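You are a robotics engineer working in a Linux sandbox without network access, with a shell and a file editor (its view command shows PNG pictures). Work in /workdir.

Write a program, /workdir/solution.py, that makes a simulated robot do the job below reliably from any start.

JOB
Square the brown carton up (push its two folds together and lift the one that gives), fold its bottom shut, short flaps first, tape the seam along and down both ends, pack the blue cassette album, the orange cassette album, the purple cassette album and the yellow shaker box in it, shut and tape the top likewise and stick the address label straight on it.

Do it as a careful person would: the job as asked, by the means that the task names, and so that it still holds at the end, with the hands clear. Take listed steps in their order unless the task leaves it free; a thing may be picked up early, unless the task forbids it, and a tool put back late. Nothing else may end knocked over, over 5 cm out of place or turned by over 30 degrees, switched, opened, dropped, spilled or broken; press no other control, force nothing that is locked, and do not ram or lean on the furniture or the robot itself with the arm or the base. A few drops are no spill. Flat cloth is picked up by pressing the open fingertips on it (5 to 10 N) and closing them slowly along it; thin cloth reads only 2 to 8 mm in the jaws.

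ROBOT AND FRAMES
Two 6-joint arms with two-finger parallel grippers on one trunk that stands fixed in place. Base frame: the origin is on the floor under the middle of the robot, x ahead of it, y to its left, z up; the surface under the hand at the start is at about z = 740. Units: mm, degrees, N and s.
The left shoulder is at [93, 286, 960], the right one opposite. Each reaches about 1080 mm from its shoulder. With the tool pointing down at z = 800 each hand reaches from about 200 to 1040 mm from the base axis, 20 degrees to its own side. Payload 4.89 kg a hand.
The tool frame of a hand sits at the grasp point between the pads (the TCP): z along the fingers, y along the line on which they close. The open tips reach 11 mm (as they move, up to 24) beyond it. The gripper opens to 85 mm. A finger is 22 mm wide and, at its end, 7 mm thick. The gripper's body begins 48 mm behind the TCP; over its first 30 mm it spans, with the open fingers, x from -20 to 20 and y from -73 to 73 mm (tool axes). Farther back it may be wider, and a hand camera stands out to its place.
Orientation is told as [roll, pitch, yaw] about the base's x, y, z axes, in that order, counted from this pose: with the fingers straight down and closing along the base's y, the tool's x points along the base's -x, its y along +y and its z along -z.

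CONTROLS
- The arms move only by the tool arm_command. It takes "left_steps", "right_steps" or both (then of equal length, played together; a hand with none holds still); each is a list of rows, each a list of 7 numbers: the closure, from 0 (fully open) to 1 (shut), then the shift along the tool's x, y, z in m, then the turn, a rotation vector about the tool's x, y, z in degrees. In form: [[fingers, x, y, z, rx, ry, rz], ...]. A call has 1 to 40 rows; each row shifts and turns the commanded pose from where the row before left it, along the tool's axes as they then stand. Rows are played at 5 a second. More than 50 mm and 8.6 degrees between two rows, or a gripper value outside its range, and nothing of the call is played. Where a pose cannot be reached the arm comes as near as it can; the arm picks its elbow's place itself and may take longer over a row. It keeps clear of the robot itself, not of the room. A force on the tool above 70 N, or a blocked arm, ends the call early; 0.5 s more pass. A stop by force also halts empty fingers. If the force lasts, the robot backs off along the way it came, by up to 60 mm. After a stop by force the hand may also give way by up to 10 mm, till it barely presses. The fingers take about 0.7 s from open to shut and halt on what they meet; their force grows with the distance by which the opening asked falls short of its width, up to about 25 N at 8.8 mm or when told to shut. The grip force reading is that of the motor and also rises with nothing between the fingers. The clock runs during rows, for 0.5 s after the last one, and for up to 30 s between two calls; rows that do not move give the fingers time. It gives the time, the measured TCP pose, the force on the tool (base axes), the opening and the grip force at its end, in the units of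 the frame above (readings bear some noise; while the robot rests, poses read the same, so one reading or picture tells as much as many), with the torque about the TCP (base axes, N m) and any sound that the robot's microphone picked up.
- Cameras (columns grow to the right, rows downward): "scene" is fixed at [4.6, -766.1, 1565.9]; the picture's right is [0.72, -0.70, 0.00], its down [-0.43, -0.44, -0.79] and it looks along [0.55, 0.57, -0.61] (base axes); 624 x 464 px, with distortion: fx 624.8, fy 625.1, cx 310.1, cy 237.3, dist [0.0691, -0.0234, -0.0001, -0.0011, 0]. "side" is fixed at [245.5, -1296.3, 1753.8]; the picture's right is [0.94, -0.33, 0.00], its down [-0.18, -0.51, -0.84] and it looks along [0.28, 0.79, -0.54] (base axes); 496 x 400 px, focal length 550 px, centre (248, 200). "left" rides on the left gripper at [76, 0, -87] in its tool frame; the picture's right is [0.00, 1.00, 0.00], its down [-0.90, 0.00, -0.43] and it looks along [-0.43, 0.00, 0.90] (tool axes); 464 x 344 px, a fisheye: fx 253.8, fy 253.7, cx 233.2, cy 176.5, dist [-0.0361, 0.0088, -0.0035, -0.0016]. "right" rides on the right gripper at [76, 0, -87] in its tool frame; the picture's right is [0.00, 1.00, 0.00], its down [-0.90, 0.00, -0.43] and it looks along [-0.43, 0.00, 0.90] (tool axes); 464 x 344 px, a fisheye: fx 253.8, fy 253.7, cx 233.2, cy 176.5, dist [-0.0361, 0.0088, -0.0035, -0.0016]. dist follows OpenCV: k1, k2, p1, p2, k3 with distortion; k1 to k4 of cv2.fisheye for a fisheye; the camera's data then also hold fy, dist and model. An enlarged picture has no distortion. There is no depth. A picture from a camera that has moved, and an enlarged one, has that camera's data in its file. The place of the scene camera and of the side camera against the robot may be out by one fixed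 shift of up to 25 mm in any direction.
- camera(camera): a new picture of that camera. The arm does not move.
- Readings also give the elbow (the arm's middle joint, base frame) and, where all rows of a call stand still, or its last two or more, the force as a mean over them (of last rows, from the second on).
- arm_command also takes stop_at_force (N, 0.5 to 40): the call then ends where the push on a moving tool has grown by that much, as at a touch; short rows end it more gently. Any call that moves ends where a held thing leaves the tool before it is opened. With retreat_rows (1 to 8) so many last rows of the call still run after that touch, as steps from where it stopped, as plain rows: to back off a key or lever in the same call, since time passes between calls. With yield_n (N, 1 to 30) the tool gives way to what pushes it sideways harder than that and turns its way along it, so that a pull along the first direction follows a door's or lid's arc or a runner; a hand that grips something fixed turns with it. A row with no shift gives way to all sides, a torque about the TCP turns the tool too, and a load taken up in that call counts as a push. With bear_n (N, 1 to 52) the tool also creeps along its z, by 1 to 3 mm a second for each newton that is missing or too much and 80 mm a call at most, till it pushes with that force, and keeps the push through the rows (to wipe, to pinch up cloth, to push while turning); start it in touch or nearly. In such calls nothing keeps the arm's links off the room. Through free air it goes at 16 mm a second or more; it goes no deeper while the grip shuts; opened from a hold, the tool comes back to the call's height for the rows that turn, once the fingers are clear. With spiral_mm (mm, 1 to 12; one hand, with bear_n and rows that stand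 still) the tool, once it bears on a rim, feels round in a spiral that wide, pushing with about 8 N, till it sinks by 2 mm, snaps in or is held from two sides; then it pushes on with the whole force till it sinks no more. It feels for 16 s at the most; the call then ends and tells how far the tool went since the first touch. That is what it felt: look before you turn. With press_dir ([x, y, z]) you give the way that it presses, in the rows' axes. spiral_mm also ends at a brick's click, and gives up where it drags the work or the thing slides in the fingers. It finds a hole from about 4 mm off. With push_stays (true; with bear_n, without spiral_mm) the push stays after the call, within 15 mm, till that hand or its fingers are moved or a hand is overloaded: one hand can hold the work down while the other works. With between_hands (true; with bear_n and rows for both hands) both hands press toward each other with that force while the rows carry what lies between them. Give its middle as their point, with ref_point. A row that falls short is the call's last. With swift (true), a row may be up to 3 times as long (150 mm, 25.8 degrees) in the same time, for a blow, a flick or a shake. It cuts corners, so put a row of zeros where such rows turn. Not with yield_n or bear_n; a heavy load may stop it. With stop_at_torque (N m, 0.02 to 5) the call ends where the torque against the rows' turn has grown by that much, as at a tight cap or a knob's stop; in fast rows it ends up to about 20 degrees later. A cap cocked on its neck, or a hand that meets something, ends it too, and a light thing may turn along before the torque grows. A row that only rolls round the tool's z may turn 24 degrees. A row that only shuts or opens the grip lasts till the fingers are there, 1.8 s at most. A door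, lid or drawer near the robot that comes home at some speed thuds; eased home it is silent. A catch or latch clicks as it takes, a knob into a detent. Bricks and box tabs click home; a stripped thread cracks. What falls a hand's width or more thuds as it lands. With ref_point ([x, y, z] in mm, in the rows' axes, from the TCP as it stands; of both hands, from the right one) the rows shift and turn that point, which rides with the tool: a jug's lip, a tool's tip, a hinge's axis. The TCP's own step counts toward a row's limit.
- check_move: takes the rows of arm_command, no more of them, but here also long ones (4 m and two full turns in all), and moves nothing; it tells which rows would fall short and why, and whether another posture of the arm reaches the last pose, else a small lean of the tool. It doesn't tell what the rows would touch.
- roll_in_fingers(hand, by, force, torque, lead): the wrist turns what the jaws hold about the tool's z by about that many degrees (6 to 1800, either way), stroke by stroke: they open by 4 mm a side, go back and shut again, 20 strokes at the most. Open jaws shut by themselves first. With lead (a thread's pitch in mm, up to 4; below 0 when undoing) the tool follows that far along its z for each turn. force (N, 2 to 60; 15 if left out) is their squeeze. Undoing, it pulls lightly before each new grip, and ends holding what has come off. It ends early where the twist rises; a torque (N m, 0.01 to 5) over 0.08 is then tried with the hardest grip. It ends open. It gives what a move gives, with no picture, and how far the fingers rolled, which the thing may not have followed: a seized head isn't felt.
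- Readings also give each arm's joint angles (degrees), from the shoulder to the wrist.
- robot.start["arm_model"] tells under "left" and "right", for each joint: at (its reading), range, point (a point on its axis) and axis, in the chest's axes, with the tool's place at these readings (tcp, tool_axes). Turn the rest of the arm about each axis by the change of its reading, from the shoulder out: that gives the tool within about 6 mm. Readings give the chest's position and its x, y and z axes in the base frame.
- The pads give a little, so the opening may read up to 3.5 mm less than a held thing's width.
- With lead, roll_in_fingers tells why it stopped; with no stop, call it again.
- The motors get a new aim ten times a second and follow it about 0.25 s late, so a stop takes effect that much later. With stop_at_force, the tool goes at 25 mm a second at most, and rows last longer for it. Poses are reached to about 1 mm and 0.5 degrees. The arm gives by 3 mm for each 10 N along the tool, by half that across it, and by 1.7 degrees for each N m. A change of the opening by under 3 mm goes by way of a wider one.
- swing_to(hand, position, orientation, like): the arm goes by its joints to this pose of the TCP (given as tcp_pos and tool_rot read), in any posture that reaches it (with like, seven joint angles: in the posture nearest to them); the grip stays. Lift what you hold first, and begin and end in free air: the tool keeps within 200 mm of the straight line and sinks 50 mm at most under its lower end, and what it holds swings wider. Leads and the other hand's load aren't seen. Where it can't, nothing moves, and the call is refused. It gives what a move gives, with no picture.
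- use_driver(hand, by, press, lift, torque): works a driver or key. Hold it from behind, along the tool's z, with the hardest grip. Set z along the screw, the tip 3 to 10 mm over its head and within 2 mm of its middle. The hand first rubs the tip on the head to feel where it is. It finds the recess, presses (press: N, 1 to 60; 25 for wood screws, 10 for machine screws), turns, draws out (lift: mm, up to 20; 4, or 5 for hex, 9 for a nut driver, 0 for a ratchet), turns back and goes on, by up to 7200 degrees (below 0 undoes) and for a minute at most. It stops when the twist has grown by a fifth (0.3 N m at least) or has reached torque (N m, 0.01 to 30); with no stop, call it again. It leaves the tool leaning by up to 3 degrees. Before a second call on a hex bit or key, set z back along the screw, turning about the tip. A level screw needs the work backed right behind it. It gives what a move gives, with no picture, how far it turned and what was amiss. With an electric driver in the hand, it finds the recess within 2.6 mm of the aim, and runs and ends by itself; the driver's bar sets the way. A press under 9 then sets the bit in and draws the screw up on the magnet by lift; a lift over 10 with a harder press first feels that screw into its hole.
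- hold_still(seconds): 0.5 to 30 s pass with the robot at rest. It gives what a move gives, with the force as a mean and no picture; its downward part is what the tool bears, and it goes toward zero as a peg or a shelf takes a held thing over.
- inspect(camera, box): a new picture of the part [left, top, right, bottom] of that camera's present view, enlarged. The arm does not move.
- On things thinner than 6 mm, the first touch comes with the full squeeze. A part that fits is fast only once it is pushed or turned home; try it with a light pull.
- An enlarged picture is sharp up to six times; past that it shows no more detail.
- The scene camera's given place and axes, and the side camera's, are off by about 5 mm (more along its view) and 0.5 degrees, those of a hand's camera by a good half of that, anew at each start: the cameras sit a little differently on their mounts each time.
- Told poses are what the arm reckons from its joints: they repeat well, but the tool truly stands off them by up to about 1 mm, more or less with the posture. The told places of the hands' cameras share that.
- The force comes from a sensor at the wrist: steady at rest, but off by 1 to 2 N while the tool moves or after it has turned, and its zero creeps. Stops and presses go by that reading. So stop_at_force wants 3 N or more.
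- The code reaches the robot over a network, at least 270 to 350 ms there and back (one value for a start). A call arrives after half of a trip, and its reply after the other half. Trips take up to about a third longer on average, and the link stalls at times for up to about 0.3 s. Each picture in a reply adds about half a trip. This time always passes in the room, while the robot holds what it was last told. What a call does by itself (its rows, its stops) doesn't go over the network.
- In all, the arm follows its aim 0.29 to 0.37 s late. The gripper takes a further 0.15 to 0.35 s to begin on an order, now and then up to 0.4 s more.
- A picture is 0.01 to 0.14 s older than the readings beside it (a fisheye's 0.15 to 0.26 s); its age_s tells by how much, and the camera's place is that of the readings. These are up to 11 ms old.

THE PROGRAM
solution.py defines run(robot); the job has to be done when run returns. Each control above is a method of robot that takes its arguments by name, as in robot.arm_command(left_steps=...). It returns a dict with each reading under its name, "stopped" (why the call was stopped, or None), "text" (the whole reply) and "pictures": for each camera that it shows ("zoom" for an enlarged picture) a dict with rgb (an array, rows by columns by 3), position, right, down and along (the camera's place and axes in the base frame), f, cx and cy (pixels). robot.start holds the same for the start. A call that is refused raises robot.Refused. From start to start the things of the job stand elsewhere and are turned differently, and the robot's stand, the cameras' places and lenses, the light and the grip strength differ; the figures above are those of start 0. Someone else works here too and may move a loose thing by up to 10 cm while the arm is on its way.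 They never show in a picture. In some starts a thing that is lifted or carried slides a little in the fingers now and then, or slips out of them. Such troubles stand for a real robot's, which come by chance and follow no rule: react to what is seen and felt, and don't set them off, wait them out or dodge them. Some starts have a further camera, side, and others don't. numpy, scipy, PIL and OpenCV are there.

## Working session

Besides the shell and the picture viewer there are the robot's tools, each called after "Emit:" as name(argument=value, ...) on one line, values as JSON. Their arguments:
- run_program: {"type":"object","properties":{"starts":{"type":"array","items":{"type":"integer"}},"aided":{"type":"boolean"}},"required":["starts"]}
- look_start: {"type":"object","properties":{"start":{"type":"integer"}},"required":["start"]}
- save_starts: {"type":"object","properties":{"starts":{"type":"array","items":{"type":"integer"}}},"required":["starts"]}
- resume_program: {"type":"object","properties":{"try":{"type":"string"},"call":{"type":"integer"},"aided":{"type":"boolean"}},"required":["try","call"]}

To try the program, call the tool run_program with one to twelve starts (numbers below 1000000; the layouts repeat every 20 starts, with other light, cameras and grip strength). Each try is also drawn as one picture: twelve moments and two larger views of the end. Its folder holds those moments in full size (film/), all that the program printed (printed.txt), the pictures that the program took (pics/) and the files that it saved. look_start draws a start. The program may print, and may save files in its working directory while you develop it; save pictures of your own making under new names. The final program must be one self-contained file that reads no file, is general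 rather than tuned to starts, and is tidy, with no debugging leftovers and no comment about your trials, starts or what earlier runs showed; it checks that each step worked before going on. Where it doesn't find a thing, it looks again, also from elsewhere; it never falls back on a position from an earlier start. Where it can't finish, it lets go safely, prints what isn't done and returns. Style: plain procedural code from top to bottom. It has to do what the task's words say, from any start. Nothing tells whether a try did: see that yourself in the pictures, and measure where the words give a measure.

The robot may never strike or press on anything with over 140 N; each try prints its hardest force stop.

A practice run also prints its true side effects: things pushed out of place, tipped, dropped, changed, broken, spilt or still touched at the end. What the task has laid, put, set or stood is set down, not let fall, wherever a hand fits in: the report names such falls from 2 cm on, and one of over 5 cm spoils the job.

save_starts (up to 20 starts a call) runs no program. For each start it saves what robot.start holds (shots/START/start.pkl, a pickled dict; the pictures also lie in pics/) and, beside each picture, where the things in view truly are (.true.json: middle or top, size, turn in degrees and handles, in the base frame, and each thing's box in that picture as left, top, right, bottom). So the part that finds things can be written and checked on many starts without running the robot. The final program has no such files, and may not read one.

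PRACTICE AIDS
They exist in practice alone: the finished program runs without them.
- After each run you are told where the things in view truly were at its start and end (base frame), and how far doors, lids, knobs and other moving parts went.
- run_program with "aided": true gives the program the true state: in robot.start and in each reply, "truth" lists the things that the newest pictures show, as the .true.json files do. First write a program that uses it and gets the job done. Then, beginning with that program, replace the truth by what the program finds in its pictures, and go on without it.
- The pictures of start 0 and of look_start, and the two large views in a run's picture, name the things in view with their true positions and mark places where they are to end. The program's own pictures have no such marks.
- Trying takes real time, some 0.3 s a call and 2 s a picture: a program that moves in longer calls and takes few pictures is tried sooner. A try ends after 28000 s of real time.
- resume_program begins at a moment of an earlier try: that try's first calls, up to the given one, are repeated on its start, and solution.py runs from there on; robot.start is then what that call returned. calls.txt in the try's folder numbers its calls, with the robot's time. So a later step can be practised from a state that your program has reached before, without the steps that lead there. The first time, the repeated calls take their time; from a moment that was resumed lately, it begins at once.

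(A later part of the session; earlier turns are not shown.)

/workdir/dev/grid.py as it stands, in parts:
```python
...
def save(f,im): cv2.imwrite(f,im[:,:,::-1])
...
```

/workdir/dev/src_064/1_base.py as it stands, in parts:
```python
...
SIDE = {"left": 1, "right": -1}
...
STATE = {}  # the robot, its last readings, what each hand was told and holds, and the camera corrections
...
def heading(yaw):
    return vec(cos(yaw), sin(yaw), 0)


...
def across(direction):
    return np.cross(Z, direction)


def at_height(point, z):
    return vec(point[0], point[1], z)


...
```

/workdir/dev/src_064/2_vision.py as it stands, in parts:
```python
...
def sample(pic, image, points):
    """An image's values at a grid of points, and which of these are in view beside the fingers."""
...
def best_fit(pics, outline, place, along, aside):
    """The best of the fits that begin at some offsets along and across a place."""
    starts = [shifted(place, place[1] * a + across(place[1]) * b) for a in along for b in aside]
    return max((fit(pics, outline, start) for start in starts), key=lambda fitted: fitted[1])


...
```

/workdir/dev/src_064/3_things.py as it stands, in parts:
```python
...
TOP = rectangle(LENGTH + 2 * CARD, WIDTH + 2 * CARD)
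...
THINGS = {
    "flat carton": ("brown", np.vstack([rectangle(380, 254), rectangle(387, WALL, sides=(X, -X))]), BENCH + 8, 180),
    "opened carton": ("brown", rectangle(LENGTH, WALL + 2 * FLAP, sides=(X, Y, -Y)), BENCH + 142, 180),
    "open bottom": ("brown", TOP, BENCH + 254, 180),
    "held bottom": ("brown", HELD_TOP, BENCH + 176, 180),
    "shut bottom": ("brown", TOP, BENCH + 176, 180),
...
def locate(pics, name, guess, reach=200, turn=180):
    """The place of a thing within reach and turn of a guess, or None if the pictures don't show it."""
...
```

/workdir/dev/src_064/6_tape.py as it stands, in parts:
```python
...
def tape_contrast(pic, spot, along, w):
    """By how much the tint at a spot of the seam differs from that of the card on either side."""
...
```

```bash
cd /workdir && sed -n 500,960p solution.py
```

```text
HUB = vec(129, 27.5, 25)  # middle of the roll's upper face; the gun's axes start in its handle, x to the head
HUB_RADIUS = 37.0
ALBUM, FALLEN = (112, 38, 72), " on its side"
ITEMS = {"blue album": ALBUM, "orange album": ALBUM, "purple album": ALBUM, "yellow shaker": (52, 52, 68)}
ITEMS.update({name + FALLEN: (length, height, width) for name, (length, width, height) in ITEMS.items()})
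# colour, outline, its height, the angle after which it repeats
THINGS = {
    "flat carton": ("brown", np.vstack([rectangle(380, 254), rectangle(387, WALL, sides=(X, -X))]), BENCH + 8, 180),
    "opened carton": ("brown", rectangle(LENGTH, WALL + 2 * FLAP, sides=(X, Y, -Y)), BENCH + 142, 180),
    "open bottom": ("brown", TOP, BENCH + 254, 180),
    "held bottom": ("brown", HELD_TOP, BENCH + 176, 180),
    "shut bottom": ("brown", TOP, BENCH + 176, 180),
    "open top": ("brown", TOP, BENCH + 177, 180),
    "held top": ("brown", HELD_TOP, BENCH + 100, 180),
    "shut top": ("brown", TOP, BENCH + 100, 180),
    "label": ("white", rectangle(114, 76, sides=(Y, -X, -Y)), TRAY + 75, 360),
    "stuck label": ("white", rectangle(114, 76), BENCH + 100, 180),
    "tape gun": ("red", np.vstack([rectangle(130, 23, (6, 0, -10)), circle(HUB_RADIUS, HUB - 17 * Z)]), TRAY + 46, 360),
    **{name: (name.split()[0], rectangle(length, width), TRAY + height, 90 if length == width else 180)
       for name, (length, width, height) in ITEMS.items()},
}


def apart(a, b):
    return np.linalg.norm((a[0] - b[0])[:2])


def locate(pics, name, guess, reach=200, turn=180):
    """The place of a thing within reach and turn of a guess, or None if the pictures don't show it."""
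    colour, outline, height, period = THINGS[name]
    turn = min(turn, period / 2)
    yaws = yaw_of(guess[1]) + np.arange(-turn, turn + 1, 3)
    place, score = search(pics, colour, outline, at_height(guess[0], height), reach, yaws)
    offsets = (0, -10, 10, -20, 20) if FALLEN in name else (0,)  # the dark band on an album's face misleads the search
    place, share = best_fit(pics, outline, place, (0,), offsets)
    if colour == "brown":
        return place if score + share > 1.05 else None
    return place if score > 0.12 and share > (0.81 if name in ITEMS and len(pics) == 1 else 0.72) else None


def find(hand, name, guess, distance, yaw=0, turn=180, height=CLEAR):
    """Looks for a thing, from higher up and from other sides if need be, till it is seen from close by."""
    others = [(0, (0.3, 0)), (170, (0, 0)), (0, (0, 0.3)), (120, (0.2, 0.4)), (280, (0.2, 0))]
    farther, slant = 0, (0, 0)
    for _ in range(10):
        sight = slant[0], slant[1] * SIDE[hand]  # always from the inner side, which keeps the arm over the bench
        view = viewpoint(hand, at_height(guess[0], THINGS[name][2]), distance + farther, yaw, sight)
        place = locate(look(**{hand: over(hand, view, height)}), name, guess, 200 + farther, turn)
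        if place and not farther and apart(place, guess) < 35:
            return place
        if place:
            guess, farther, slant = place, 0, (0, 0)
        elif others:
            farther, slant = others.pop(0)
        else:
            break
    raise Missing(f"the {name} was not found")


def is_still_there(hand, name, place, before):
    """A last look from where the hand hovers, unless the thing was found at the same place before."""
    if before and apart(place, before) < 3:
        return True
    seen, share = fit([picture(hand)], THINGS[name][1], place)
    return share > (0.9 if "album" in name else 0.8) and apart(seen, place) < 4


def find_carton(hand, name, guess):
    """Finds the standing carton from above, with its length across the picture."""
    distance = 230 if name == "open bottom" else 270
    return find(hand, name, guess, distance, yaw_of(guess[1]) - 90 * SIDE[hand], height=THINGS[name][2] + 70)


def survey():
    """Looks over the bench from several sides. Gives the things' places and a map of the bare bench."""
    pics = look(**{hand: viewpoint(hand, vec(570, 260 * side, BENCH), 520) for hand, side in SIDE.items()})
    (middle, _), _ = search(pics, *THINGS["flat carton"][:2], vec(600, 0, BENCH + 8), 300, range(-135, -44, 5))
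    for yaw, ahead, inward in ((75, 0, 0), (20, 0, 0.5), (-20, 0.5, 0), (-70, 0.1, -0.1)):
        views = {hand: viewpoint(hand, middle + vec(50, 290 * side, 20), 350, yaw * side, (ahead, -inward * side))
                 for hand, side in SIDE.items()}
        pics += look(**views)
    calibrate(pics)
    guesses = {name: (middle + vec(50, 380, 0), X) for name in PACKING}
    guesses.update({"flat carton": (middle, -Y), "label": (middle + vec(-60, -300, 0), X),
                    "tape gun": (middle + vec(-70, -440, 0), X)})
    places = {name: locate(pics, name, guess, 330, 60 if name == "label" else 180) or guess
              for name, guess in guesses.items()}
    return places, map_bench(pics, places)


def map_bench(pics, places):
    """A grid over the bench, the room around each of its points, and the x of the bench's near edge."""
    carton = places["flat carton"]
    grid = level_grid(carton[0], 450, 2)
    covered = within(grid, carton, 396, 280)
    free = bare_bench(pics, grid, within(grid, carton, 500, 340) & ~within(grid, carton, 410, 280)) | covered
    free = cv2.morphologyEx(np.uint8(free), cv2.MORPH_CLOSE, np.ones((5, 5), np.uint8))
    free[within(grid, places["label"], 150, 130) | within(grid, places["blue album"], 150, 50)] = 0
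    free = cv2.morphologyEx(free, cv2.MORPH_OPEN, np.ones((15, 15), np.uint8))
    edge = np.argmax(free[:, covered.any(0)].mean(1) > 0.8)
    free[:edge + 6] = 1
    inside, outside = (cv2.distanceTransform(area, cv2.DIST_L2, 5) for area in (free, 1 - free))
    return grid, 2 * (inside - outside) - (2.0 * free - 1), grid[edge, 0, 0]


def room(bench, points):
    """The least distance from each row of points to anything that stands on the bench."""
    grid, distances, _ = bench
    cells = np.clip(np.int32(np.round((points - grid[0, 0])[..., :2] / 2)), 0, len(grid) - 1)
    return distances[cells[..., 0], cells[..., 1]].min(-1)


# ---------------------------------------------------------------- squaring the carton up

SPRUNG = 62  # the angle to which the opened carton springs back


def roomy_place(carton, label, bench):
    """The nearest place for the flat carton at which the fingers fit in beside both folds."""
    middles = level_grid(carton[0], 102, 3).reshape(-1, 1, 3)
    card = np.vstack([rectangle(382, 290, sides=(X, -X)), rectangle(386, 280, sides=(Y, -Y))])[:, :3]
    fingers = rectangle(2 * FOLD + 44, 86, (4, 0, 0), (X, -X))[:, :3]
    feeder = label[0] + rectangle(52, 120)[:, :3] @ rot(Z, yaw_of(label[1])).T
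    yaw, ahead = yaw_of(carton[1]), middles[:, 0, 0]
    best = (-np.inf, carton)
    for turn in range(-24, 25, 2):
        axes = rot(Z, yaw + turn)
        for_card = np.minimum(room(bench, middles + card @ axes.T),
                              room(bench, (middles + carton[0]) / 2 + card @ rot(Z, yaw + turn / 2).T) + 3)
        to_feeder = abs((feeder - middles) @ axes - X * (FOLD + 12))[..., :2] - vec(20, 62)
        for_hands = np.minimum(room(bench, middles + fingers @ axes.T), to_feeder.max(2).min(1))
        effort = 0.03 * np.linalg.norm(middles[:, 0] - carton[0], axis=1) + 0.04 * abs(turn)
        awkward = 0.04 * np.maximum(0, 510 - ahead) + max(0, abs(yaw + turn + 93) - 18) + 100 * (ahead < bench[2] + 85)
        for hand, offset in (("left", -68), ("right", 166)):  # the wrists, when the tube is taken by its flaps
            from_shoulder = middles[:, 0] + axes @ vec(offset, -310, 0) - SHOULDER[hand]
            awkward += 0.3 * np.maximum(0, 300 - np.linalg.norm(from_shoulder[:, :2], axis=1))
        score = np.minimum(for_hands, 9) + 2 * np.minimum(for_card, 2) - effort - 1.5 * (effort > 0) - awkward
        if score.max() > best[0]:
            best = (score.max(), (middles[score.argmax(), 0], axes[:, 0]))
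    return best[1]


def find_flat(guess):
    """Looks down on both folds of the flat carton."""
    views = {hand: over(hand, viewpoint(hand, guess[0] - guess[1] * 170 * side, 290), BENCH + 150)
             for hand, side in SIDE.items()}
    place = locate(look(**views), "flat carton", guess)
    if place:
        return place
    travel(right=aside("right"))
    return find("left", "flat carton", guess, 380)


def slide_flat(carton, goal):
    """Slides the flat carton over the bench under the fingertips of both hands."""
    def hands(place, heights):
        return {hand: (at_height(place[0] - place[1] * 120 * side, heights[hand]), lean(-place[1] * side, 0), 0)
                for hand, side in SIDE.items()}

    above = hands(carton, dict.fromkeys(SIDE, BENCH + 45))
    travel(**{hand: over(hand, way, BENCH + 150) for hand, way in above.items()})
    move(**hands(carton, dict.fromkeys(SIDE, BENCH + 33)), mm=4)
    tare(*SIDE)
    move(**hands(carton, dict.fromkeys(SIDE, BENCH + 20)), mm=5)
    press(10, *SIDE)
    move(**hands(goal, {hand: aim(hand)[0][2] for hand in SIDE}), mm=6, deg=2)
    move(**hands(goal, dict.fromkeys(SIDE, BENCH + 60)), mm=20)


def fold_hands(carton, angle, squeeze):
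    """The fingers at both folds when the carton has opened by an angle.

    The right fold rises first. Past 45 degrees the left one rises too, so that the carton
    stands on one edge as a diamond and can be opened beyond square.
    """
    middle, e = at_height(carton[0], BENCH), carton[1]
    short = np.interp(angle, [0, 45, 90, 140], [0, 45, 55, 78])
    long = angle - short
    middle = middle + e * 30 * min(angle - 2, 45) / 45
    half = FOLD - squeeze / 2 + CARD * sin(short)
    left = middle - e * (half - LENGTH * (1 - cos(long))) + Z * (4.5 + LENGTH * sin(long))
    right = middle + e * (half - WIDTH * (1 - cos(short))) + Z * (3.1 + WIDTH * sin(short))
    tilt_left, tilt_right = rot(across(e), -np.clip(short - 55, 0, 30)), rot(across(e), np.clip(long - 52, 0, 30))
    return {"left": (left + tilt_left @ (18 * Z - 11 * e), tilt_left @ lean(-e, 0), closure(50)),
            "right": (right + tilt_right @ (14 * Z + 11 * e), tilt_right @ lean(e, 0), closure(50))}


def open_carton(carton):
    """Pushes the folds together and lifts the one that gives. False if the folds were not felt."""
    e = carton[1]
    # The left fingers come down aslant, which takes less room beside a tray's rim.
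    beside, aslant = fold_hands(carton, 2, -8), lean(-e, -35)
    corner = at_height(carton[0], BENCH + 4) - e * (FOLD + 7)
    beside["left"] = (corner - aslant @ vec(-11, 0, 21.5), aslant, closure(50))
    travel(**{hand: over(hand, shifted(way, Z * 25), BENCH + 150) for hand, way in beside.items()})
    blocked = move(**beside, mm=4, stop_at_force=8)
    tare(*SIDE)
    if not blocked:
        carton = shifted(carton, e * 4)
        move(left=[shifted(beside["left"], e * 8), fold_hands(carton, 2, 0)["left"]], mm=3, deg=5)
        move(**fold_hands(carton, 2, 20), mm=3)
    if blocked or (force("right") - force("left")) @ e < 30:
        move(**{hand: [(at_height(way[0], aim(hand)[0][2] + rise), None) for rise in (1, 130)]
                for hand, way in (beside if blocked else fold_hands(carton, 2, 0)).items()})
        return False
    stages = [(4, 20), (7, 18), (10, 15), (15, 12), (20, 9), (30, 7), (40, 5), (45, 5)]
    stages += [(angle, 3) for angle in (*range(50, 136, 5), 135, 135, 135, *range(130, 64, -5))]
    move(**both([fold_hands(carton, *stage) for stage in stages]), mm=10)
    move(**{hand: shifted(aim(hand), -e * 35 * side) for hand, side in SIDE.items()}, mm=5)
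    return True


def square_up(carton, label, bench):
    """Opens the flat carton into a tube that lies on its side. Gives the place of its upper wall."""
    slides = 0
    for _ in range(8):
        carton = find_flat(carton)
        goal = roomy_place(carton, label, bench)
        if slides < 2 and apart(goal, carton) + 130 * np.linalg.norm(goal[1] - carton[1]) > 4:
            slide_flat(carton, goal)
            carton, slides = goal, slides + 1
            continue
        slides = 0
        if open_carton(carton):
            view = viewpoint("left", at_height(carton[0], BENCH + WIDTH), 290, yaw_of(carton[1]) + 90)
            pics = look(left=over("left", view, CLEAR), right=aside("right"))
            if not locate(pics, "flat carton", carton, 80, 20):
                return (locate(pics[:1], "opened carton", carton, 80, 20)
                        or find("left", "opened carton", carton, 290, turn=40))
    raise RuntimeError("the carton would not open")


def work_place(bench):
    """Where the carton is to stand: aslant between the arms, as far from the other things as can be."""
    x = np.clip(bench[2] + 200, 550, 630)
    spots = np.array([[vec(x, y, BENCH)] for y in np.arange(0, 71 + (x - 550) / 4, 10)])
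    sides = np.array([vec(ahead, 150 * side, 0) for ahead in range(-100, 81, 20) for side in (-1, 1)])
    score = np.minimum(room(bench, spots + sides), 80) - 0.1 * abs(spots[:, 0, 1] - 40)
    return spots[score.argmax(), 0], heading(152)


def pinch_flaps():
    if not take(CARD, *SIDE):
        raise Slipped("the short flaps are not in the fingers")


def release_flaps():
    let_go(34, *SIDE)
    move(**{hand: shifted(aim(hand), Z * 80) for hand in SIDE})


def raise_tube(opened, spot):
    """Takes the tube by its short bottom flaps, stands it bottom up and sets its creases square."""
    e = opened[1]
    tilt = np.interp(spot[0], [510, 600], [28, 50])

    def hands(middle, turn, angle, grip_at=()):
        wall = -Y * cos(angle) + Z * sin(angle)
        R = frame(X * sin(tilt) - wall * cos(tilt), x=-X)
        return {hand: (middle + turn @ (Y * side * (LENGTH + CARD) / 2 - wall * 5 - X * 115), turn @ R) + grip_at
                for hand, side in SIDE.items()}

    middle = at_height(opened[0], BENCH + 73) - e * WIDTH / 2 * cos(SPRUNG)
    at_flaps = hands(middle, rot(Z, yaw_of(e) + 90), 76, (0.4,))
    travel(**{hand: over(hand, shifted(way, -way[1][:, 2] * 78), BENCH + 230) for hand, way in at_flaps.items()})
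    move(**at_flaps, mm=20)
    pinch_flaps()
    lifted, upright = at_height(spot, BENCH + 175), rot(Y, 90)
    move(**hands(at_height(middle, BENCH + 135), rot(Z, yaw_of(e) + 90), 76), mm=15)
    move(**both([hands(lifted, rot(Y, pitch), 90) for pitch in range(0, 91, 10)]), mm=25, deg=6)
    move(**both([hands(lifted, upright, angle) for angle in (120, 140, 155, 155, 155, 140, 120, 90)]), deg=6)
    move(**hands(at_height(spot, BENCH + 128), upright, 90), mm=10)
    release_flaps()


def stand_up(opened, spot):
    """Stands the tube on end. If the fingers miss or lose it, goes on from how it then lies or stands."""
    for _ in range(3):
        with suppress(Slipped):
            raise_tube(opened, spot)
            return spot, Y
        was_upright = aim("left")[0][2] > BENCH + 230
        clear_hands()
        if was_upright:
            with suppress(Missing):
                return find_carton("left", "open bottom", (spot, Y))
        opened = find("left", "opened carton", opened, 290, turn=60)
    raise RuntimeError("the carton could not be stood up")


def carry_by_flaps(carton, goal, rim):
    """Lifts the standing, open carton by its short flaps and sets it down at another place."""
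    def hands(share, height, closed):
        middle = at_height(carton[0] + (goal[0] - carton[0]) * share, rim + height)
        t = rot(Z, wrap(yaw_of(goal[1]) - yaw_of(carton[1])) * share) @ carton[1]
        return {hand: (middle + t * side * (LENGTH + CARD) / 2, frame(-Z, y=t), closed) for hand, side in SIDE.items()}

    travel(**{hand: over(hand, way, rim + 65) for hand, way in hands(0, 45, 0.5).items()})
    move(**hands(0, -9, 0.5), mm=15)
    pinch_flaps()
    move(**both([hands(share, 16, 1) for share in np.linspace(0, 1, 9)]), mm=20)
    move(**hands(1, -9, 1), mm=8)
    release_flaps()


# ---------------------------------------------------------------- folding the flaps

# The part of the fingers that touches: its middle and its corners, in the tool's axes.
SHUT_TIPS = (vec(0, 0, 24.5),
             [vec(x, y * half, z) for x in (-11, 11) for y in (-1, 1) for half, z in ((6.5, 0), (13, -6))])
OPEN_TIPS = (vec(0, 0, 11), [vec(x, y, 0) for x in (-11, 11) for y in (-3.25, 3.25)])
SEAM_PRESS = 16.0  # holds the long flaps level


def on_flap(hinge, out, R, tips):
    """Makes waypoints that put the tips on the outside of a flap, at a fold angle and a radius."""
    def waypoint(angle, radius, lift=0):
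        along, normal = Z * cos(angle) - out * sin(angle), Z * sin(angle) + out * cos(angle)
        stand_off = CARD / 2 + lift - min(normal @ R @ corner for corner in tips[1])
        return hinge + along * radius + normal * stand_off - R @ tips[0], R, int(tips is SHUT_TIPS)
    return waypoint


def hold_down(waypoint, newtons):
    """Presses the left fingers onto a surface that they just touch at the waypoint."""
    move(left=[shifted(waypoint, Z * 12)] * 2, mm=8)
    tare("left")
    move(left=shifted(waypoint, -Z * newtons / 4), mm=5)
    press(newtons, "left")


def hold_seam(carton):
    """Lifts the left hand and brings it down astride the seam, a finger on each long flap."""
    middle, t = carton
    w = across(t)
    astride = on_flap(middle + t * 72 - Z * CARD / 2, t, lean(t, 25), OPEN_TIPS)
    travel(left=[shifted(aim("left"), Z * 75 - w * 25), shifted(astride(90, 0, 75), t * 20 - w * 40),
                 astride(90, 0, 60)])
    move(left=astride(90, 0, 52), mm=3)
    tare("left")
    move(left=astride(90, 0, -7), mm=12)
    press(SEAM_PRESS, "left")


def fold_flaps(carton):
    """Folds the short flaps in, then the long ones, and leaves the left hand holding these down."""
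    middle, t = carton[0] - Z * FLAP, carton[1]
    w = across(t)

    # The open right hand folds its short flap with one finger and ends with a finger on each.
    R = lean(w, 15)
    one_tip = (OPEN_TIPS[0] - Y * 45.75 * np.sign(R[:, 1] @ t), OPEN_TIPS[1])
    far = on_flap(middle - t * 116.8 - Z * 4 + w * 22, -t, R, one_tip)
    near = on_flap(middle + t * 116.8 - Z * 4 + w * 26, t, lean(t, 40), SHUT_TIPS)
    above = carton[0][2] + 70
    travel(right=over("right", far(0, 100, 20), above), left=over("left", near(0, 100, 20), above))
    far_sweep = [(0, 60, 18), (0, 60), (20, 59), (40, 58), (55, 58), (60, 62), (62, 64), (75, 70), (85, 73), (92, 74.3)]
    near_sweep = [(0, 55, 18), (0, 55), (20, 54), (40, 52), (55, 50), (75, 47), (95, 44)]
    move(right=[far(*at) for at in far_sweep], left=[near(*at) for at in near_sweep], mm=12)

    first = on_flap(middle - w * 78.8, -w, lean(-w, 32), OPEN_TIPS)
    start = aim("left")[0]
    travel(left=[(start + Z * 60 + t * 50, None), (start + Z * 120 + t * 70 - w * 110, lean(t - w, 30)),
                 first(0, 108, 25), first(0, 68, 15)])
    sweep = [(0, 68), (15, 65), (30, 62), (45, 59), (60, 57), (75, 54), (90, 52), (90, 52, -5)]
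    move(left=[first(*at) for at in sweep], mm=12)

    second = on_flap(middle + w * 78.8 - t * 40, w, lean(w, 25), OPEN_TIPS)
    travel(right=[shifted(aim("right"), -R[:, 2] * 115), second(0, 108, 20), second(0, 68, 15)])
    move(right=[second(*at) for at in sweep], mm=12)
    hold_seam((middle + Z * CARD / 2, t))
    move(right=shifted(aim("right"), -aim("right")[1][:, 2] * 120))


def bring_to(spot, name, guess):
    """Finds the open carton and, if it stands off the work place, carries it there."""
    for _ in range(4):
        travel(right=aside("right"))
        carton = find_carton("left", name, guess)
        if apart(carton, spot) < 20 and carton[1] @ spot[1] > cos(5):
            return carton
        try:
            carry_by_flaps(carton, spot, THINGS[name][2])
        except Slipped:
            clear_hands()
        guess = spot
    raise RuntimeError("the carton does not stay at the work place")


def shut(end, spot, guess):
    """Shuts the carton's bottom or top, whichever is up. Gives the place of the shut face."""
    carton = bring_to(spot, "open " + end, guess)
    fold_flaps(carton)
    return find_carton("right", "held " + end, carton)


# ---------------------------------------------------------------- taping

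ROLLER = vec(235.4, -35.6, 0)  # in the gun's axes
ROLLER_RADIUS = 13.0
TAPE_PRESS = 7.0


def gun_grasp(tilt, along, up, twist=0):
    """The tool's position and axes in the gun's axes."""
    return vec(along, 0, up), rot(Y, -tilt) @ rot(Z, 180 + twist) @ DOWN


def see_grasp():
    """How the gun sits in the right hand, from the outline of its red hub."""
    take_bearings("right")
    pic = picture("right")
    hue, saturation, value = cv2.split(cv2.cvtColor(pic["smooth"], cv2.COLOR_RGB2HSV))
    red = np.uint8((abs(wrap(hue - 2)) < 16) & (saturation > 0.2) & (value > 0.06))
    red[180:] = 0
    red = cv2.morphologyEx(red, cv2.MORPH_OPEN, np.ones((5, 5), np.uint8))
    contours, _ = cv2.findContours(red, cv2.RETR_EXTERNAL, cv2.CHAIN_APPROX_NONE)
    rim = max(contours, key=cv2.contourArea, default=None)
    require(rim is not None and cv2.contourArea(rim) > 1500, "the tape gun is not seen in the hand")
    lens = np.array([[pic["f"], 0, pic["cx"]], [0, pic["fy"], pic["cy"]], [0, 0, 1]])
    rays = cv2.fisheye.undistortPoints(np.float64(rim[rim[:, 0].min(1) > 3]), lens, np.float64(pic["dist"]))[:, 0]
    (place, axes), (p, R) = camera_pose(pic), pose("right")
    eye, rays = R.T @ (place - p), np.column_stack([rays, np.ones(len(rays))]) @ axes.T @ R
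    usual, swung, limits = vec(32, 49, 2, 0), vec(68, 30, 20, 0), ((-3, -20, -11, -7), (88, 85, 42, 7))

    def misfit(guess):
        point, turn = gun_grasp(*guess)
        start, lines = point + turn @ eye - HUB, rays @ turn.T
        radii = np.linalg.norm(start - lines * start[2] / lines[:, 2:], axis=1)
        return np.r_[radii - HUB_RADIUS, 0.2 * (guess - usual)]

    def refine(guess, scale):
        return least_squares(misfit, guess, bounds=limits, loss="cauchy", f_scale=scale)

    found = min((refine(refine(start, 20).x, 1) for start in (usual, swung)), key=lambda result: result.cost).x
    require(np.median(abs(misfit(found))) < 1.5, "the tape gun sits askew in the hand")
    return gun_grasp(*found)


def at_gun(gun, grasp):
    """The hand's pose at the lying gun. It leans less near the robot and turns less at the wrist's limit."""
    p = at_height(gun[0], TRAY + 29) + rot(Z, yaw_of(gun[1])) @ grasp[0]
    for turn in (0, 2, 4, 6, 8, 10, -2, -4, -6, -8):
        R = rot(Z, yaw_of(gun[1]) + turn) @ gun_grasp(np.interp(p[0], [390, 470], [10, 30]), 0, 0)[1]
        if tilt_and_yaw("right", p, R)[2] > 0:
            break
    return p, R


def grasp_gun(guess):
    """Finds the gun and shuts the right hand on its handle. Gives the place at which it lies."""
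    for again in range(4):
        before, guess = again and guess, find("right", "tape gun", guess, 300, yaw_of(guess[1]) - 90)
        p, R = at_gun(guess, gun_grasp(30, 50, 2))
        travel(right=over("right", (p + Z * 50, R, closure(55)), BENCH + 230))
        if is_still_there("right", "tape gun", guess, before) and not move(right=(p, R), mm=5, stop_at_force=8):
            if take(22, "right"):
                return guess
            let_go(55, "right")
        move(right=(p + Z * 150, R))
    raise RuntimeError("the tape gun could not be gripped")
```

```bash
cd /workdir && sed -n 960,1411p solution.py
```

```text
    raise RuntimeError("the tape gun could not be gripped")


def lift_gun():
    move(right=shifted(aim("right"), Z * 60), mm=10)
    move(right=shifted(aim("right"), Z * 220), mm=25)


def put_gun_back(home):
    p, R = at_gun(home, gun_grasp(34, 48, 2))
    travel(right=[(p + Z * 290, R), (p + Z * 60, R)], mm=30, deg=7)
    p, R = at_gun(home, see_grasp())
    move(right=(p - Z * 8, R), mm=5, stop_at_force=9)
    let_go(55, "right")
    move(right=(p + Z * 200, R))


def roller_at(carton, grasp, along, up, pitch, push=(0, 0)):
    """The hand's pose with the roller at a point by the seam and the handle raised by a pitch.

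    A push (N, along the seam and up) moves the pose on by as much as arm and grip will give.
    """
    middle, t = carton
    axes = np.column_stack([-t * cos(pitch) - Z * sin(pitch), Z * cos(pitch) - t * sin(pitch), across(t)])
    stiff = unit(axes @ at_height(grasp[0] - ROLLER, 0))
    push = t * push[0] + Z * push[1]
    give = 2.85 * push - 2.45 * stiff * (stiff @ push)
    return middle + t * along + Z * up + give + axes @ (grasp[0] - ROLLER), axes @ grasp[1]


def stroke(carton, grasp, normal, pitch, points):
    """Rolls tape onto a face through points (along, up), pressing by feel. Gives how far out the face was felt."""
    out = carton[1] * normal[0] + Z * normal[1]

    def pressing(point, newtons, lift):
        return shifted(roller_at(carton, grasp, *point, pitch, -vec(*normal) * newtons), out * lift)

    softness = (pressing(points[0], 0, 0)[0] - pressing(points[0], 1, 0)[0]) @ out
    move(right=[pressing(points[0], 0, 6)] * 2, mm=8, deg=4)
    tare("right")
    offset = 0
    for point in points:
        for _ in range(5):
            move(right=pressing(point, TAPE_PRESS, offset), mm=7)
            felt = force("right") @ out
            offset = max(-20, offset + np.clip(0.8 * (felt - TAPE_PRESS) * softness, -5, 8))
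            if felt > TAPE_PRESS - 1.5:
                break
    return offset


def steady(carton):
    """Puts the left hand on the carton's edge, out of the gun's way, unless it is there already."""
    middle, t = carton
    w = across(t)
    edge = on_flap(middle - w * 78.8 - Z * CARD / 2, -w, lean(-w, 45), OPEN_TIPS)
    if apart(aim("left"), edge(90, 24)) > 10:
        travel(left=[shifted(aim("left"), Z * 30 + t * 20), shifted(edge(90, 24, 60), t * 80 - w * 60),
                     edge(90, 24, 25)])
        hold_down(edge(90, 24), 20)


def tape_seam(carton):
    """Lays one strip up the far end, along the seam and down the near end, and cuts it.

    Does not begin, and gives False, if the handle has slid to the fingertips or swung far round.
    """
    end, top = LENGTH / 2 + CARD + ROLLER_RADIUS, ROLLER_RADIUS

    def carry(*stations, mm=8):
        move(right=[roller_at(carton, grasp, *station) for station in stations], mm=mm, deg=4)

    travel(right=roller_at(carton, gun_grasp(34, 48, 2), -150, 70, 88), mm=30, deg=7)
    grasp = see_grasp()
    if grasp[0][2] > 12 or grasp[1][0, 2] > sin(52):
        return False
    press(SEAM_PRESS, "left")  # a stop of the right hand also slackens the left
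    carry((-end - 20, -46, 88), mm=20)
    out = stroke(carton, grasp, (-1, 0), 88, [(-end, -46), (-end, -11)]) + 4
    carry((-end - out, -11, 88), (-end - out, 7, 84), (-end + 8, top + 5, 78))
    grasp = see_grasp()
    out = stroke(carton, grasp, (0, 1), 75, [(-109, top), (-90, top), (-52, top)]) + 4
    steady(carton)  # the tape and the roller now hold the flaps
    carry((-52, top + out, 75))
    grasp = see_grasp()
    out = stroke(carton, grasp, (0, 1), 52, [(-52, top), (-10, top), (60, top), (110, top)]) + 4
    carry((110, top + out, 52), (end - 8, top + 5, 44), (end + 5, 7, 38))
    grasp = see_grasp()
    wall = end + stroke(carton, grasp, (1, 0), 38, [(end, -13), (end, -30), (end, -47)])

    # Raising the handle brings the blade onto the tape.
    STATE["heard"] = ""
    for pitch in range(44, 60, 3):
        carry((wall, -47, pitch, (-3, 0)))
        if "snap" in STATE["heard"]:
            break
    carry((end + 35, -47, pitch), (end + 35, 50, 66), mm=20)
    travel(left=aside("left"))
    return True


def tape_contrast(pic, spot, along, w):
    """By how much the tint at a spot of the seam differs from that of the card on either side."""
    offsets = np.arange(-40, 41)
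    grid = spot + np.arange(-4, 5)[:, None, None] * along + offsets[:, None] * w
    rgb, _ = sample(pic, np.log(pic["smooth"] + 0.01), grid)
    tint = rgb[..., ::2] - rgb[..., 1:2]
    seam, *sides = (np.median(tint[:, part], axis=(0, 1)) for part in (abs(offsets) < 17, offsets > 30, offsets < -30))
    return min(np.linalg.norm(seam - side) for side in sides)


def is_taped(carton):
    """Looks whether the tape runs all along the seam and down both ends."""
    middle, t = carton
    views = {}
    for hand, side in SIDE.items():
        view = viewpoint(hand, middle + t * side * 100, 230, yaw_of(t) - 90 * side, (across(t) - t) * 0.45 * side)
        views[hand] = over(hand, view, middle[2] + 100)
    pics = look(**views)
    (middle, t), _ = best_fit(pics, TOP, carton, (-3, -15, 9), (0, -12, 12))
    contrasts = []
    for pic, out in zip(pics, (t, -t)):
        contrasts += [tape_contrast(pic, middle + out * along, t, across(t)) for along in (10, 50, 90, 106)]
        contrasts += [tape_contrast(pic, middle + out * 119 - Z * depth, Z, across(t)) for depth in (16, 30)]
    return min(contrasts) > 0.045


def tape(end, carton, places):
    """Fetches the gun, tapes the shut face that the left hand holds down, and puts the gun back."""
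    gun, home, laid = places["tape gun"], None, False
    for _ in range(5):
        gun = grasp_gun(gun)
        home = places["tape gun"] = home or gun
        try:
            lift_gun()
            laid = laid or tape_seam(carton)
            put_gun_back(home)
        except Slipped:
            gun = aim("right")[0], gun[1]
            continue
        gun = home
        if laid:
            laid = is_taped(carton)
            travel(right=aside("right"))
            carton = find_carton("left", "shut " + end, carton)
            if laid:
                return carton
            hold_seam(carton)
    raise RuntimeError("the tape does not cover the seam")


# ---------------------------------------------------------------- turning over and packing

PACKING = {"blue album": -87, "orange album": 87, "purple album": 27, "yellow shaker": -34}  # places along the carton
SQUEEZE = 6.0  # the full grip would dent the items


def turn_over(carton, goal):
    """Squeezes the long walls between the fingertips of both hands and turns the carton upright."""
    start, end = at_height(carton[0], BENCH + FLAP + WALL / 2), at_height(goal[0], BENCH + 50)
    high = at_height((start + end) / 2, BENCH + 250)

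    def hands(middle, t, pitch, roll, gap):
        turn, ways = rot(across(t), -roll), {}
        edge = 11 * np.clip(pitch / 3, -1, 1)
        for hand, side in SIDE.items():
            out = -across(t) * side
            R = frame(-out * cos(pitch) - Z * sin(pitch), x=out * sin(pitch) - Z * cos(pitch))
            touch = out * (WIDTH / 2 + CARD + gap) + Z * (edge - 25)
            ways[hand] = (middle + turn @ (touch - R @ vec(-edge, 0, 11)), turn @ R, 0)
        return ways

    def on_the_way(stage):
        first, last = start + Z * 30, end + Z * 30
        path = np.array([first, 0.4 * first + 0.6 * high, high, high, high, 0.4 * last + 0.6 * high, last])
        *middle, pitch, roll = (np.interp(stage, range(7), values) for values in
                                (*path.T, (55, 30, 12, 0, -12, -30, -50), (0, 12, 45, 90, 135, 168, 180)))
        return hands(vec(*middle), unit(carton[1] + (goal[1] - carton[1]) * stage / 6), pitch, roll, gap)

    travel(**{hand: over(hand, way, BENCH + 260) for hand, way in hands(start, carton[1], 55, 0, 25).items()})
    move(**hands(start, carton[1], 55, 0, 12), mm=4)
    tare(*SIDE)
    for gap in (-3, -4, -5.5, -7):
        move(**hands(start, carton[1], 55, 0, gap), mm=8)
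        squeeze = (force("right") - force("left")) @ across(carton[1]) / 2
        if squeeze > 7:
            break
    require(squeeze > 5, "the carton is not between the hands")
    move(**on_the_way(0), mm=10)
    move(**both([on_the_way(stage) for stage in np.linspace(0, 6, 37)[1:]]), mm=30, deg=8.4)
    move(**both([hands(end, goal[1], -50, 180, opened) for opened in (gap, gap, 25)]), mm=6)
    move(**{hand: shifted(way, Z * 200) for hand, way in hands(end, goal[1], -50, 180, 60).items()})


def item_grasp(name):
    """The tool's position and axes from the middle of an item's foot, with x along it."""
    top = Z * ITEMS[name][2]
    if "album" in name:
        R = frame(lean(-X, 25)[:, 2], x=X)
        return top + vec(20, 0, -24) - R[:, 2] * 22.5, R
    return top - Z * 5, lean(X, 0)


def inward_lean(carton, point):
    """The turn by which a hand in the open carton leans away from the flap at the nearer end."""
    along = (point - carton[0]) @ carton[1] * within(point, carton, LENGTH, WIDTH)
    return rot(across(carton[1]), np.interp(along, [-87, -40, 40, 87], [15, 0, 0, -15]))


def easiest(grasps):
    """The left hand's grasp that keeps the arm on its own side. Far out it leans a little, to reach."""
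    options = []
    for p, R in grasps:
        for slant in range(-12, 13, 3):
            leaned = rot(across(R[:, 1]), slant) @ R
            reach = wrist("left", p, leaned)
            cost = np.linalg.norm(reach + R[:, 0] * 40 - vec(560, 400, 0)) + 10 * abs(slant)
            cost += 10 * max(0, np.linalg.norm(reach) - REACH - 10) + 1000 * (tilt_and_yaw("left", p, leaned)[2] < 5)
            options.append((cost, (p, leaned)))
    return min(options, key=lambda option: option[0])[1]


def find_item(name, guess):
    """Finds an item, upright or else fallen. Gives its name as it lies, and its place."""
    for lying in (name, name + FALLEN):
        with suppress(Missing):
            return lying, find("left", lying, guess, 320 - ITEMS[lying][2], height=BENCH + 250)
    raise Missing(f"the {name} was not found")


def roll_upright(name):
    """The right hand takes a flat album by its end, rolls it upright and gives it back to the left."""
    middle, axes = vec(600, 60, CLEAR), rot(Z, -90)

    def from_above(lying):
        point, R = item_grasp(lying)
        return middle + axes @ point - Z * ITEMS[lying][2] / 2, axes @ R

    def by_the_end(roll, back=0):
        return middle + rot(Y, roll) @ vec(0, -57 - back, -8), rot(Y, roll) @ frame(Y, x=Z)

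    travel(left=over("left", from_above(name + FALLEN), CLEAR), right=by_the_end(90, 120), mm=35)
    move(right=by_the_end(90) + (closure(65),), mm=10)
    require(take(ALBUM[1], "right", squeeze=SQUEEZE - 1), f"the {name} could not be handed over")
    let_go(85, "left")
    move(left=shifted(aim("left"), Z * 80))
    move(right=by_the_end(0))
    move(left=from_above(name) + (closure(65),), mm=10)
    require(take(ALBUM[1], "left", squeeze=SQUEEZE), f"the {name} could not be handed back")
    let_go(65, "right")
    travel(right=[by_the_end(0, 120), aside("right")[-1]])


def pick_item(name, guess, carton):
    """Finds an item and lifts it with the left hand. Gives its name as it is then held."""
    for again in range(4):
        before, (lying, guess) = again and guess, find_item(name, guess)
        (point, R), width = item_grasp(lying), ITEMS[lying][1]
        turns = [rot(Z, yaw_of(guess[1]) + turn) for turn in range(0, 360, THINGS[lying][3])]
        foot, tilt = at_height(guess[0], TRAY), inward_lean(carton, guess[0])
        p, R = easiest([(foot + turn @ point, tilt @ turn @ R) for turn in turns])
        above = at_height(p, BENCH + 210), R, closure(width + 20)
        travel(left=over("left", above, BENCH + 210))
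        if (not move(left=(p + Z * 45, R), mm=5, stop_at_force=6) and is_still_there("left", lying, guess, before)
                and not move(left=(p, R), mm=5, stop_at_force=6)):
            if take(width, "left", squeeze=SQUEEZE):
                inward = X * np.clip(850 - p[0], -100, 0)
                move(left=[(p - R[:, 2] * 20, R), (p + Z * 90 + inward / 8, R),
                           (at_height(p + inward, BENCH + 285), R)])
                if "album" in name and lying != name:
                    roll_upright(name)
                    return name
                return lying
            let_go(width + 20, "left")
        move(left=above)
    raise RuntimeError(f"the {name} could not be gripped")


def place_item(name, carton, along):
    """Lowers the held item onto the carton's floor and lets go. False if it meets something before."""
    (point, R), width = item_grasp(name), ITEMS[name][1]
    t, w = carton[1], across(carton[1])
    foot = at_height(carton[0], TRAY) + t * along
    tilt = inward_lean(carton, foot)
    axes = tilt @ rot(Z, yaw_of(w if "album" in name else t))
    if "album" in name:
        corner = -t * width / 2 * np.sign(along)
        foot = foot + w * 10 + corner - tilt @ corner
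    down, up = (foot + axes @ point, axes @ R), tilt @ Z
    travel(left=shifted(down, up * 215), mm=35)
    if not move(left=shifted(down, up * 14), mm=5, stop_at_force=4):
        move(left=shifted(down, -up * 6), mm=2.5, stop_at_force=3)
    on_floor = (pose("left")[0] - down[0]) @ up < 32
    if on_floor:
        let_go(width + 7, "left")
    move(left=[shifted(aim("left"), up * 25), shifted(down, up * 215)], mm=25)
    return on_floor


def is_packed(name, carton, along):
    """Whether the left camera, above the open carton, sees an item's colour at its place or, in glare, its outline."""
    colour, outline, height, _ = THINGS[name]
    t, w = carton[1], across(carton[1])
    top = at_height(carton[0], height + 2) + t * along + w * 10 * ("album" in name)
    pic = picture("left")
    return (sample(pic, likeness(pic, colour), level_grid(top, 12, 2))[0].mean() > 0.15
            or best_fit([pic], outline, (top, w), (0, -10, 10, -20), (0, -8, 8))[1] > 0.77)


def pack(spot, places):
    """Puts the items in side by side. One that slips or ends up off its place is fetched again."""
    carton = bring_to(spot, "open top", spot)
    for name, along in PACKING.items():
        for _ in range(5):
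            try:
                if "left" in STATE["holding"]:  # the carton was not where it had been seen
                    travel(left=(aside("left")[-1][0], None))
                    carton = find_carton("right", "open top", carton)
                    travel(right=aside("right"))
                else:
                    lying = pick_item(name, places[name], carton)
                if not place_item(lying, carton, along):
                    continue
            except Slipped:
                lying = name
            places[name] = aim("left")[0], X
            carton = bring_to(spot, "open top", carton)
            if is_packed(lying, carton, along):
                break
        else:
            raise RuntimeError(f"the {name} could not be put into the carton")
    return carton


# ---------------------------------------------------------------- the label

THIRD = 38.0  # of the label's length; it bends between its thirds
LABEL_ASIDE = 38.0  # from the seam: the middle of a long flap


def label_axes(direction, slope, skew):
    """Along and normal to the label's raised end, and the axes of the tool that pinches it."""
    tilt = rot(across(direction), slope)
    return tilt @ direction, tilt @ Z, frame(tilt @ rot(Z, skew) @ direction, y=tilt @ Z)


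def pick_label(guess, skew):
    """Raises the label's free end with the lower finger, pinches it and draws the label off the feeder."""
    for again in range(4):
        before, guess = again and guess, find("right", "label", guess, 220, turn=60, height=BENCH + 200)
        middle, direction = guess
        along, normal, R = label_axes(direction, 50, skew)
        side = across(direction)

        def at_end(slope, gap=34):
            end = middle - direction * THIRD / 2 - rot(side, slope) @ direction * THIRD
            return end + along * 12 - side * 14 - R[:, 2] * 24 + normal * gap / 2, R, closure(gap)

        travel(right=over("right", shifted(at_end(0), Z * 40 - direction * 20), BENCH + 220), mm=30)
        approach = [shifted(at_end(-2), -direction * 20), at_end(-2)]
        if is_still_there("right", "label", guess, before) and not move(right=approach, mm=5, stop_at_force=5):
            # The shutting fingers bend it the rest of the way, before it can spring off the feeder.
            move(right=[at_end(12), at_end(25), shifted(at_end(25), -along * 2.5)], mm=3)
            grip(right=1)
            move(right=shifted(aim("right"), -along * 40), mm=4)
        move(right=shifted(aim("right"), Z * 90), mm=10)
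        if 0.15 < opening("right") < 2:
            return
    raise RuntimeError("the label could not be gripped")


def stick_label(carton, skew):
    """Lays the label along the carton's top, far end first, and presses each third of it down."""
    t, w = carton[1], across(carton[1])
    middle = carton[0] + w * LABEL_ASIDE
    along, normal, R = label_axes(-t, 60, skew)
    tips = on_flap(middle - Z * CARD / 2, -t, frame(lean(-t - w, 30)[:, 2], x=-t), SHUT_TIPS)

    def holding(far_slope, middle_slope, gap=0):
        bend = middle - t * 1.5 * THIRD + Z + (rot(-w, far_slope) + rot(-w, middle_slope)) @ t * THIRD
        return bend - along * 26 + w * 14 - R[:, 2] * 24 + normal * gap / 2, R, closure(gap)

    start, above = aim("right")[0], shifted(holding(66, 64), Z * 25)
    travel(right=[(vec(max(start[0], 560), start[1], BENCH + 250), None),
                  (at_height(carton[0] + vec(20, -135, 0), BENCH + 250), R), above], mm=25)
    move(right=[holding(*slopes) for slopes in ((66, 64), (66, 64), (40, 54), (20, 44), (0, 32))], mm=5)
    travel(left=over("left", tips(90, -THIRD, 20), BENCH + 200))
    hold_down(tips(90, -THIRD), 7)
    move(right=[holding(0, 32, gap) for gap in (4, 8, 12, 16, 16, 16)])
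    move(right=shifted(aim("right"), -along * 30 - normal * 3), mm=3)
    move(right=shifted(aim("right"), Z * 60 - R[:, 2] * 40 - Y * 50), mm=15)
    for spot in (0, THIRD):
        move(left=tips(90, spot - THIRD, 12), mm=6)
        hold_down(tips(90, spot), 7)
    travel(left=tips(90, THIRD, 100), right=aside("right"))


def put_label_on(carton, guess):
    """Fetches the label, sticks it on and looks whether it sits straight."""
    skew = np.interp(guess[0][0], [405, 430], [74, 70])  # close to the robot the wrist has to stay off the arm
    travel(left=aside("left"))
    pick_label(guess, skew)
    carton = find_carton("left", "shut top", carton)
    travel(left=aside("left"))
    stick_label(carton, skew)
    carton = find_carton("left", "shut top", carton)
    stuck = find_carton("left", "stuck label", shifted(carton, across(carton[1]) * LABEL_ASIDE))
    require(within(stuck[0], carton, 124, 90) and abs(stuck[1] @ carton[1]) > cos(6),
            "the label is not straight on the carton")


# ---------------------------------------------------------------- the job

STEPS = ("square the carton up", "fold the bottom shut", "tape the bottom", "pack the four things",
         "fold the top shut", "tape the top", "stick the label on")


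def do_job(to_do):
    """Takes the steps in their order and strikes each off the list once it has worked."""
    places, bench = survey()
    spot = work_place(bench)
    carton = square_up(places["flat carton"], places["label"], bench)
    carton = stand_up(carton, vec(np.clip(bench[2] + 195, 510, 600), spot[0][1], BENCH))
    to_do.pop(0)
    carton = shut("bottom", spot, carton)
    to_do.pop(0)
    carton = tape("bottom", carton, places)
    to_do.pop(0)
    turn_over(carton, spot)
    carton = pack(spot, places)
    to_do.pop(0)
    carton = shut("top", spot, carton)
    to_do.pop(0)
    carton = tape("top", carton, places)
    to_do.pop(0)
    put_label_on(carton, places["label"])
    to_do.pop(0)


def run(robot):
    STATE.update(robot=robot, readings=robot.start, heard="", aim={}, holding={}, zero={},
                 grip=dict.fromkeys(SIDE, 0), mount={hand: np.zeros(6) for hand in SIDE})
    take_bearings(*SIDE)
    to_do = list(STEPS)
    try:
        do_job(to_do)
    except (RuntimeError, robot.Refused) as trouble:
        print(f"Stopped: {trouble}. Not done: {', '.join(to_do)}.")
    try:
        clear_hands()
    except (RuntimeError, robot.Refused) as trouble:
        print(f"The hands could not be taken clear: {trouble}.")
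```

```bash
cd /workdir && cat dev/keep.py; ls runs/064_start76/pics | head -80 | tr '\n' ' '; ls -la runs/064_start76/keep.pkl; df -h . | tail -1
```

```text
"""from keep import *: loads dev/src; kept(rundir) -> [(n, caller, pics, args, mount, poses, truth)] with pictures restored; use(k) sets STATE"""
import glob,pickle,numpy as np,cv2
from PIL import Image
exec(''.join(open(f).read() for f in sorted(glob.glob('/workdir/dev/src/*.py'))))
np.set_printoptions(precision=1, suppress=True, linewidth=200)
def kept(run,want=lambda k:True):
    ims={}
    for f in glob.glob(run+'/pics/*.png'):
        im=np.array(Image.open(f).convert('RGB')); ims[int(im.sum())]=im,f
    for k in pickle.load(open(run+'/keep.pkl','rb')):
        if not want(k): continue
        if any(p['sum'] not in ims for p in k[2]): print('missing pic',run,k[0]); continue
        for p in k[2]: p['rgb'],p['file']=ims[p['sum']]; p['smooth']=cv2.GaussianBlur(np.float32(p['rgb'])/255,(0,0),.8)
        STATE['mount']=k[4]; STATE['readings']={}; STATE['aim']={}
        for h,(p,R) in k[5].items(): STATE['readings'].update({h+'_tcp_pos':p,h+'_tool_rot':Rotation.from_matrix(R@DOWN).as_euler('xyz',degrees=True)})
        yield k
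000_left.json 000_left.png 000_right.json 000_right.png 000_scene.json 000_scene.png 000_side.json 000_side.png 003_left.json 003_left.png 004_right.json 004_right.png 008_left.json 008_left.png 009_right.json 009_right.png 013_left.json 013_left.png 014_right.json 014_right.png 018_left.json 018_left.png 019_right.json 019_right.png 023_left.json 023_left.png 024_right.json 024_right.png 029_left.json 029_left.png 030_right.json 030_right.png 043_left.json 043_left.png 044_right.json 044_right.png 057_left.json 057_left.png 058_right.json 058_right.png 073_left.json 073_left.png 074_right.json 074_right.png 091_left.json 091_left.png 105_left.json 105_left.png 122_right.json 122_right.png 125_right.json 125_right.png 128_right.json 128_right.png 135_right.json 135_right.png 141_right.json 141_right.png 155_right.json 155_right.png 164_right.json 164_right.png 176_right.json 176_right.png 183_left.json 183_left.png 184_right.json 184_right.png 188_left.json 188_left.png 201_left.json 201_left.png 204_left.json 204_left.png 207_left.json 207_left.png 222_left.json 222_left.png 223_left.json 223_left.png -rw-r--r-- 1 agent agent 61175 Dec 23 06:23 runs/064_start76/keep.pkl
/dev/vda        252G  3.2G   78G   4% /
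```

```bash
cd /workdir && cat runs/064_start76/pics/183_left.json | head -c 600; cat > dev/strips.py <<'EOF'
import sys, json, os; sys.path.insert(0,'/workdir/dev')
from keep import *
STATE['mount']={h:np.zeros(6) for h in SIDE}
def load(f,h):
    p=json.load(open(f[:-3]+'json')); p={k:(np.array(v,float) if isinstance(v,list) else v) for k,v in p.items()}
    p['rgb']=np.array(Image.open(f).convert('RGB')); p['hand']=h; p['axes']=np.column_stack([p['right'],p['down'],p['along']])
    p['smooth']=cv2.GaussianBlur(np.float32(p['rgb'])/255,(0,0),.8); return p
rows=[]
for run in sys.argv[1:]:
    for f in sorted(glob.glob(run+'/pics/*_left.png')):
        n=int(os.path.basename(f)[:3]); g=run+'/pics/%03d_right.png'%(n+1)
        if n<90 or not os.path.exists(g): continue
        pics=[load(f,'left'),load(g,'right')]
        z=pics[0]['position'][2]; name='shut bottom' if z>1075 else 'shut top'
        mid=(pics[0]['position']+pics[1]['position'])/2
        c=locate(pics,name,(mid,heading(152)),60,15)
        if c is None: c=best_fit(pics,TOP,(at_height(mid,THINGS[name][2]),heading(152)),(-3,-15,9),(0,-12,12))[0]
        m,t=c; w=across(t); ws=np.arange(-60,60.,1)[:,None,None]*w; parts=[]; cs=[]
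        for pic,s in zip(pics,(1,-1)):
            wall=sample(pic,pic['smooth'],m+t*s*119-Z*np.arange(0,95.)[None,:,None]+ws)[0]; wall=wall/np.median(wall[...,0])*.6
            top=sample(pic,pic['smooth'],m+t*s*np.arange(0,119.)[None,:,None]+ws)[0]
            parts.append(np.hstack([top,wall])[:,::s])
            cs+=[tape_contrast(pic,m+t*s*a,t,w) for a in (10,50,90,106)]+[tape_contrast(pic,m+t*s*119-Z*d,Z,w) for d in (16,30,46)]
        print(run[-11:],n,name[5:8],'min contrast',int(min(cs)*100))
        im=np.uint8(np.clip(np.hstack(parts[::-1]),0,1)*255).copy(); cv2.putText(im,run[-11:]+' '+name,(130,12),0,.4,(0,0,0)); rows.append(np.pad(im,((2,2),(2,2),(0,0))))
while len(rows)%3: rows.append(rows[0]*0)
Image.fromarray(np.vstack([np.hstack(rows[i:i+3]) for i in range(0,len(rows),3)])).save('/tmp/m.png')
EOF
echo; python3 dev/strips.py runs/064_* | paste - - 
```

```text
{"position": [472.7, 241.4, 1110.6], "right": [-0.8891, 0.3006, -0.3453], "down": [0.3894, 0.8931, -0.225], "along": [0.2409, -0.3345, -0.9111], "f": 253.8, "cx": 233.2, "cy": 176.5, "fy": 253.7, "dist": [-0.0361, 0.0088, -0.0035, -0.0016], "model": "fisheye", "age_s": 0.188}
064_start62 159 bot min contrast 6	064_start62 341 top min contrast 15
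064_start64 173 bot min contrast 10	064_start64 354 top min contrast 13
064_start67 158 bot min contrast 12	064_start67 339 top min contrast 8
064_start70 170 bot min contrast 8	064_start70 351 top min contrast 12
064_start71 188 bot min contrast 11	064_start71 369 top min contrast 13
064_start75 159 bot min contrast 4	064_start75 355 top min contrast 13
064_start76 183 bot min contrast 8	064_start76 386 top min contrast 14
064_start77 186 bot min contrast 15	064_start77 368 top min contrast 15
064_start78 161 bot min contrast 9	064_start78 343 top min contrast 5
064_start79 173 bot min contrast 13	064_start79 357 top min contrast 12
064_start81 168 bot min contrast 6	064_start81 350 top min contrast 9
```

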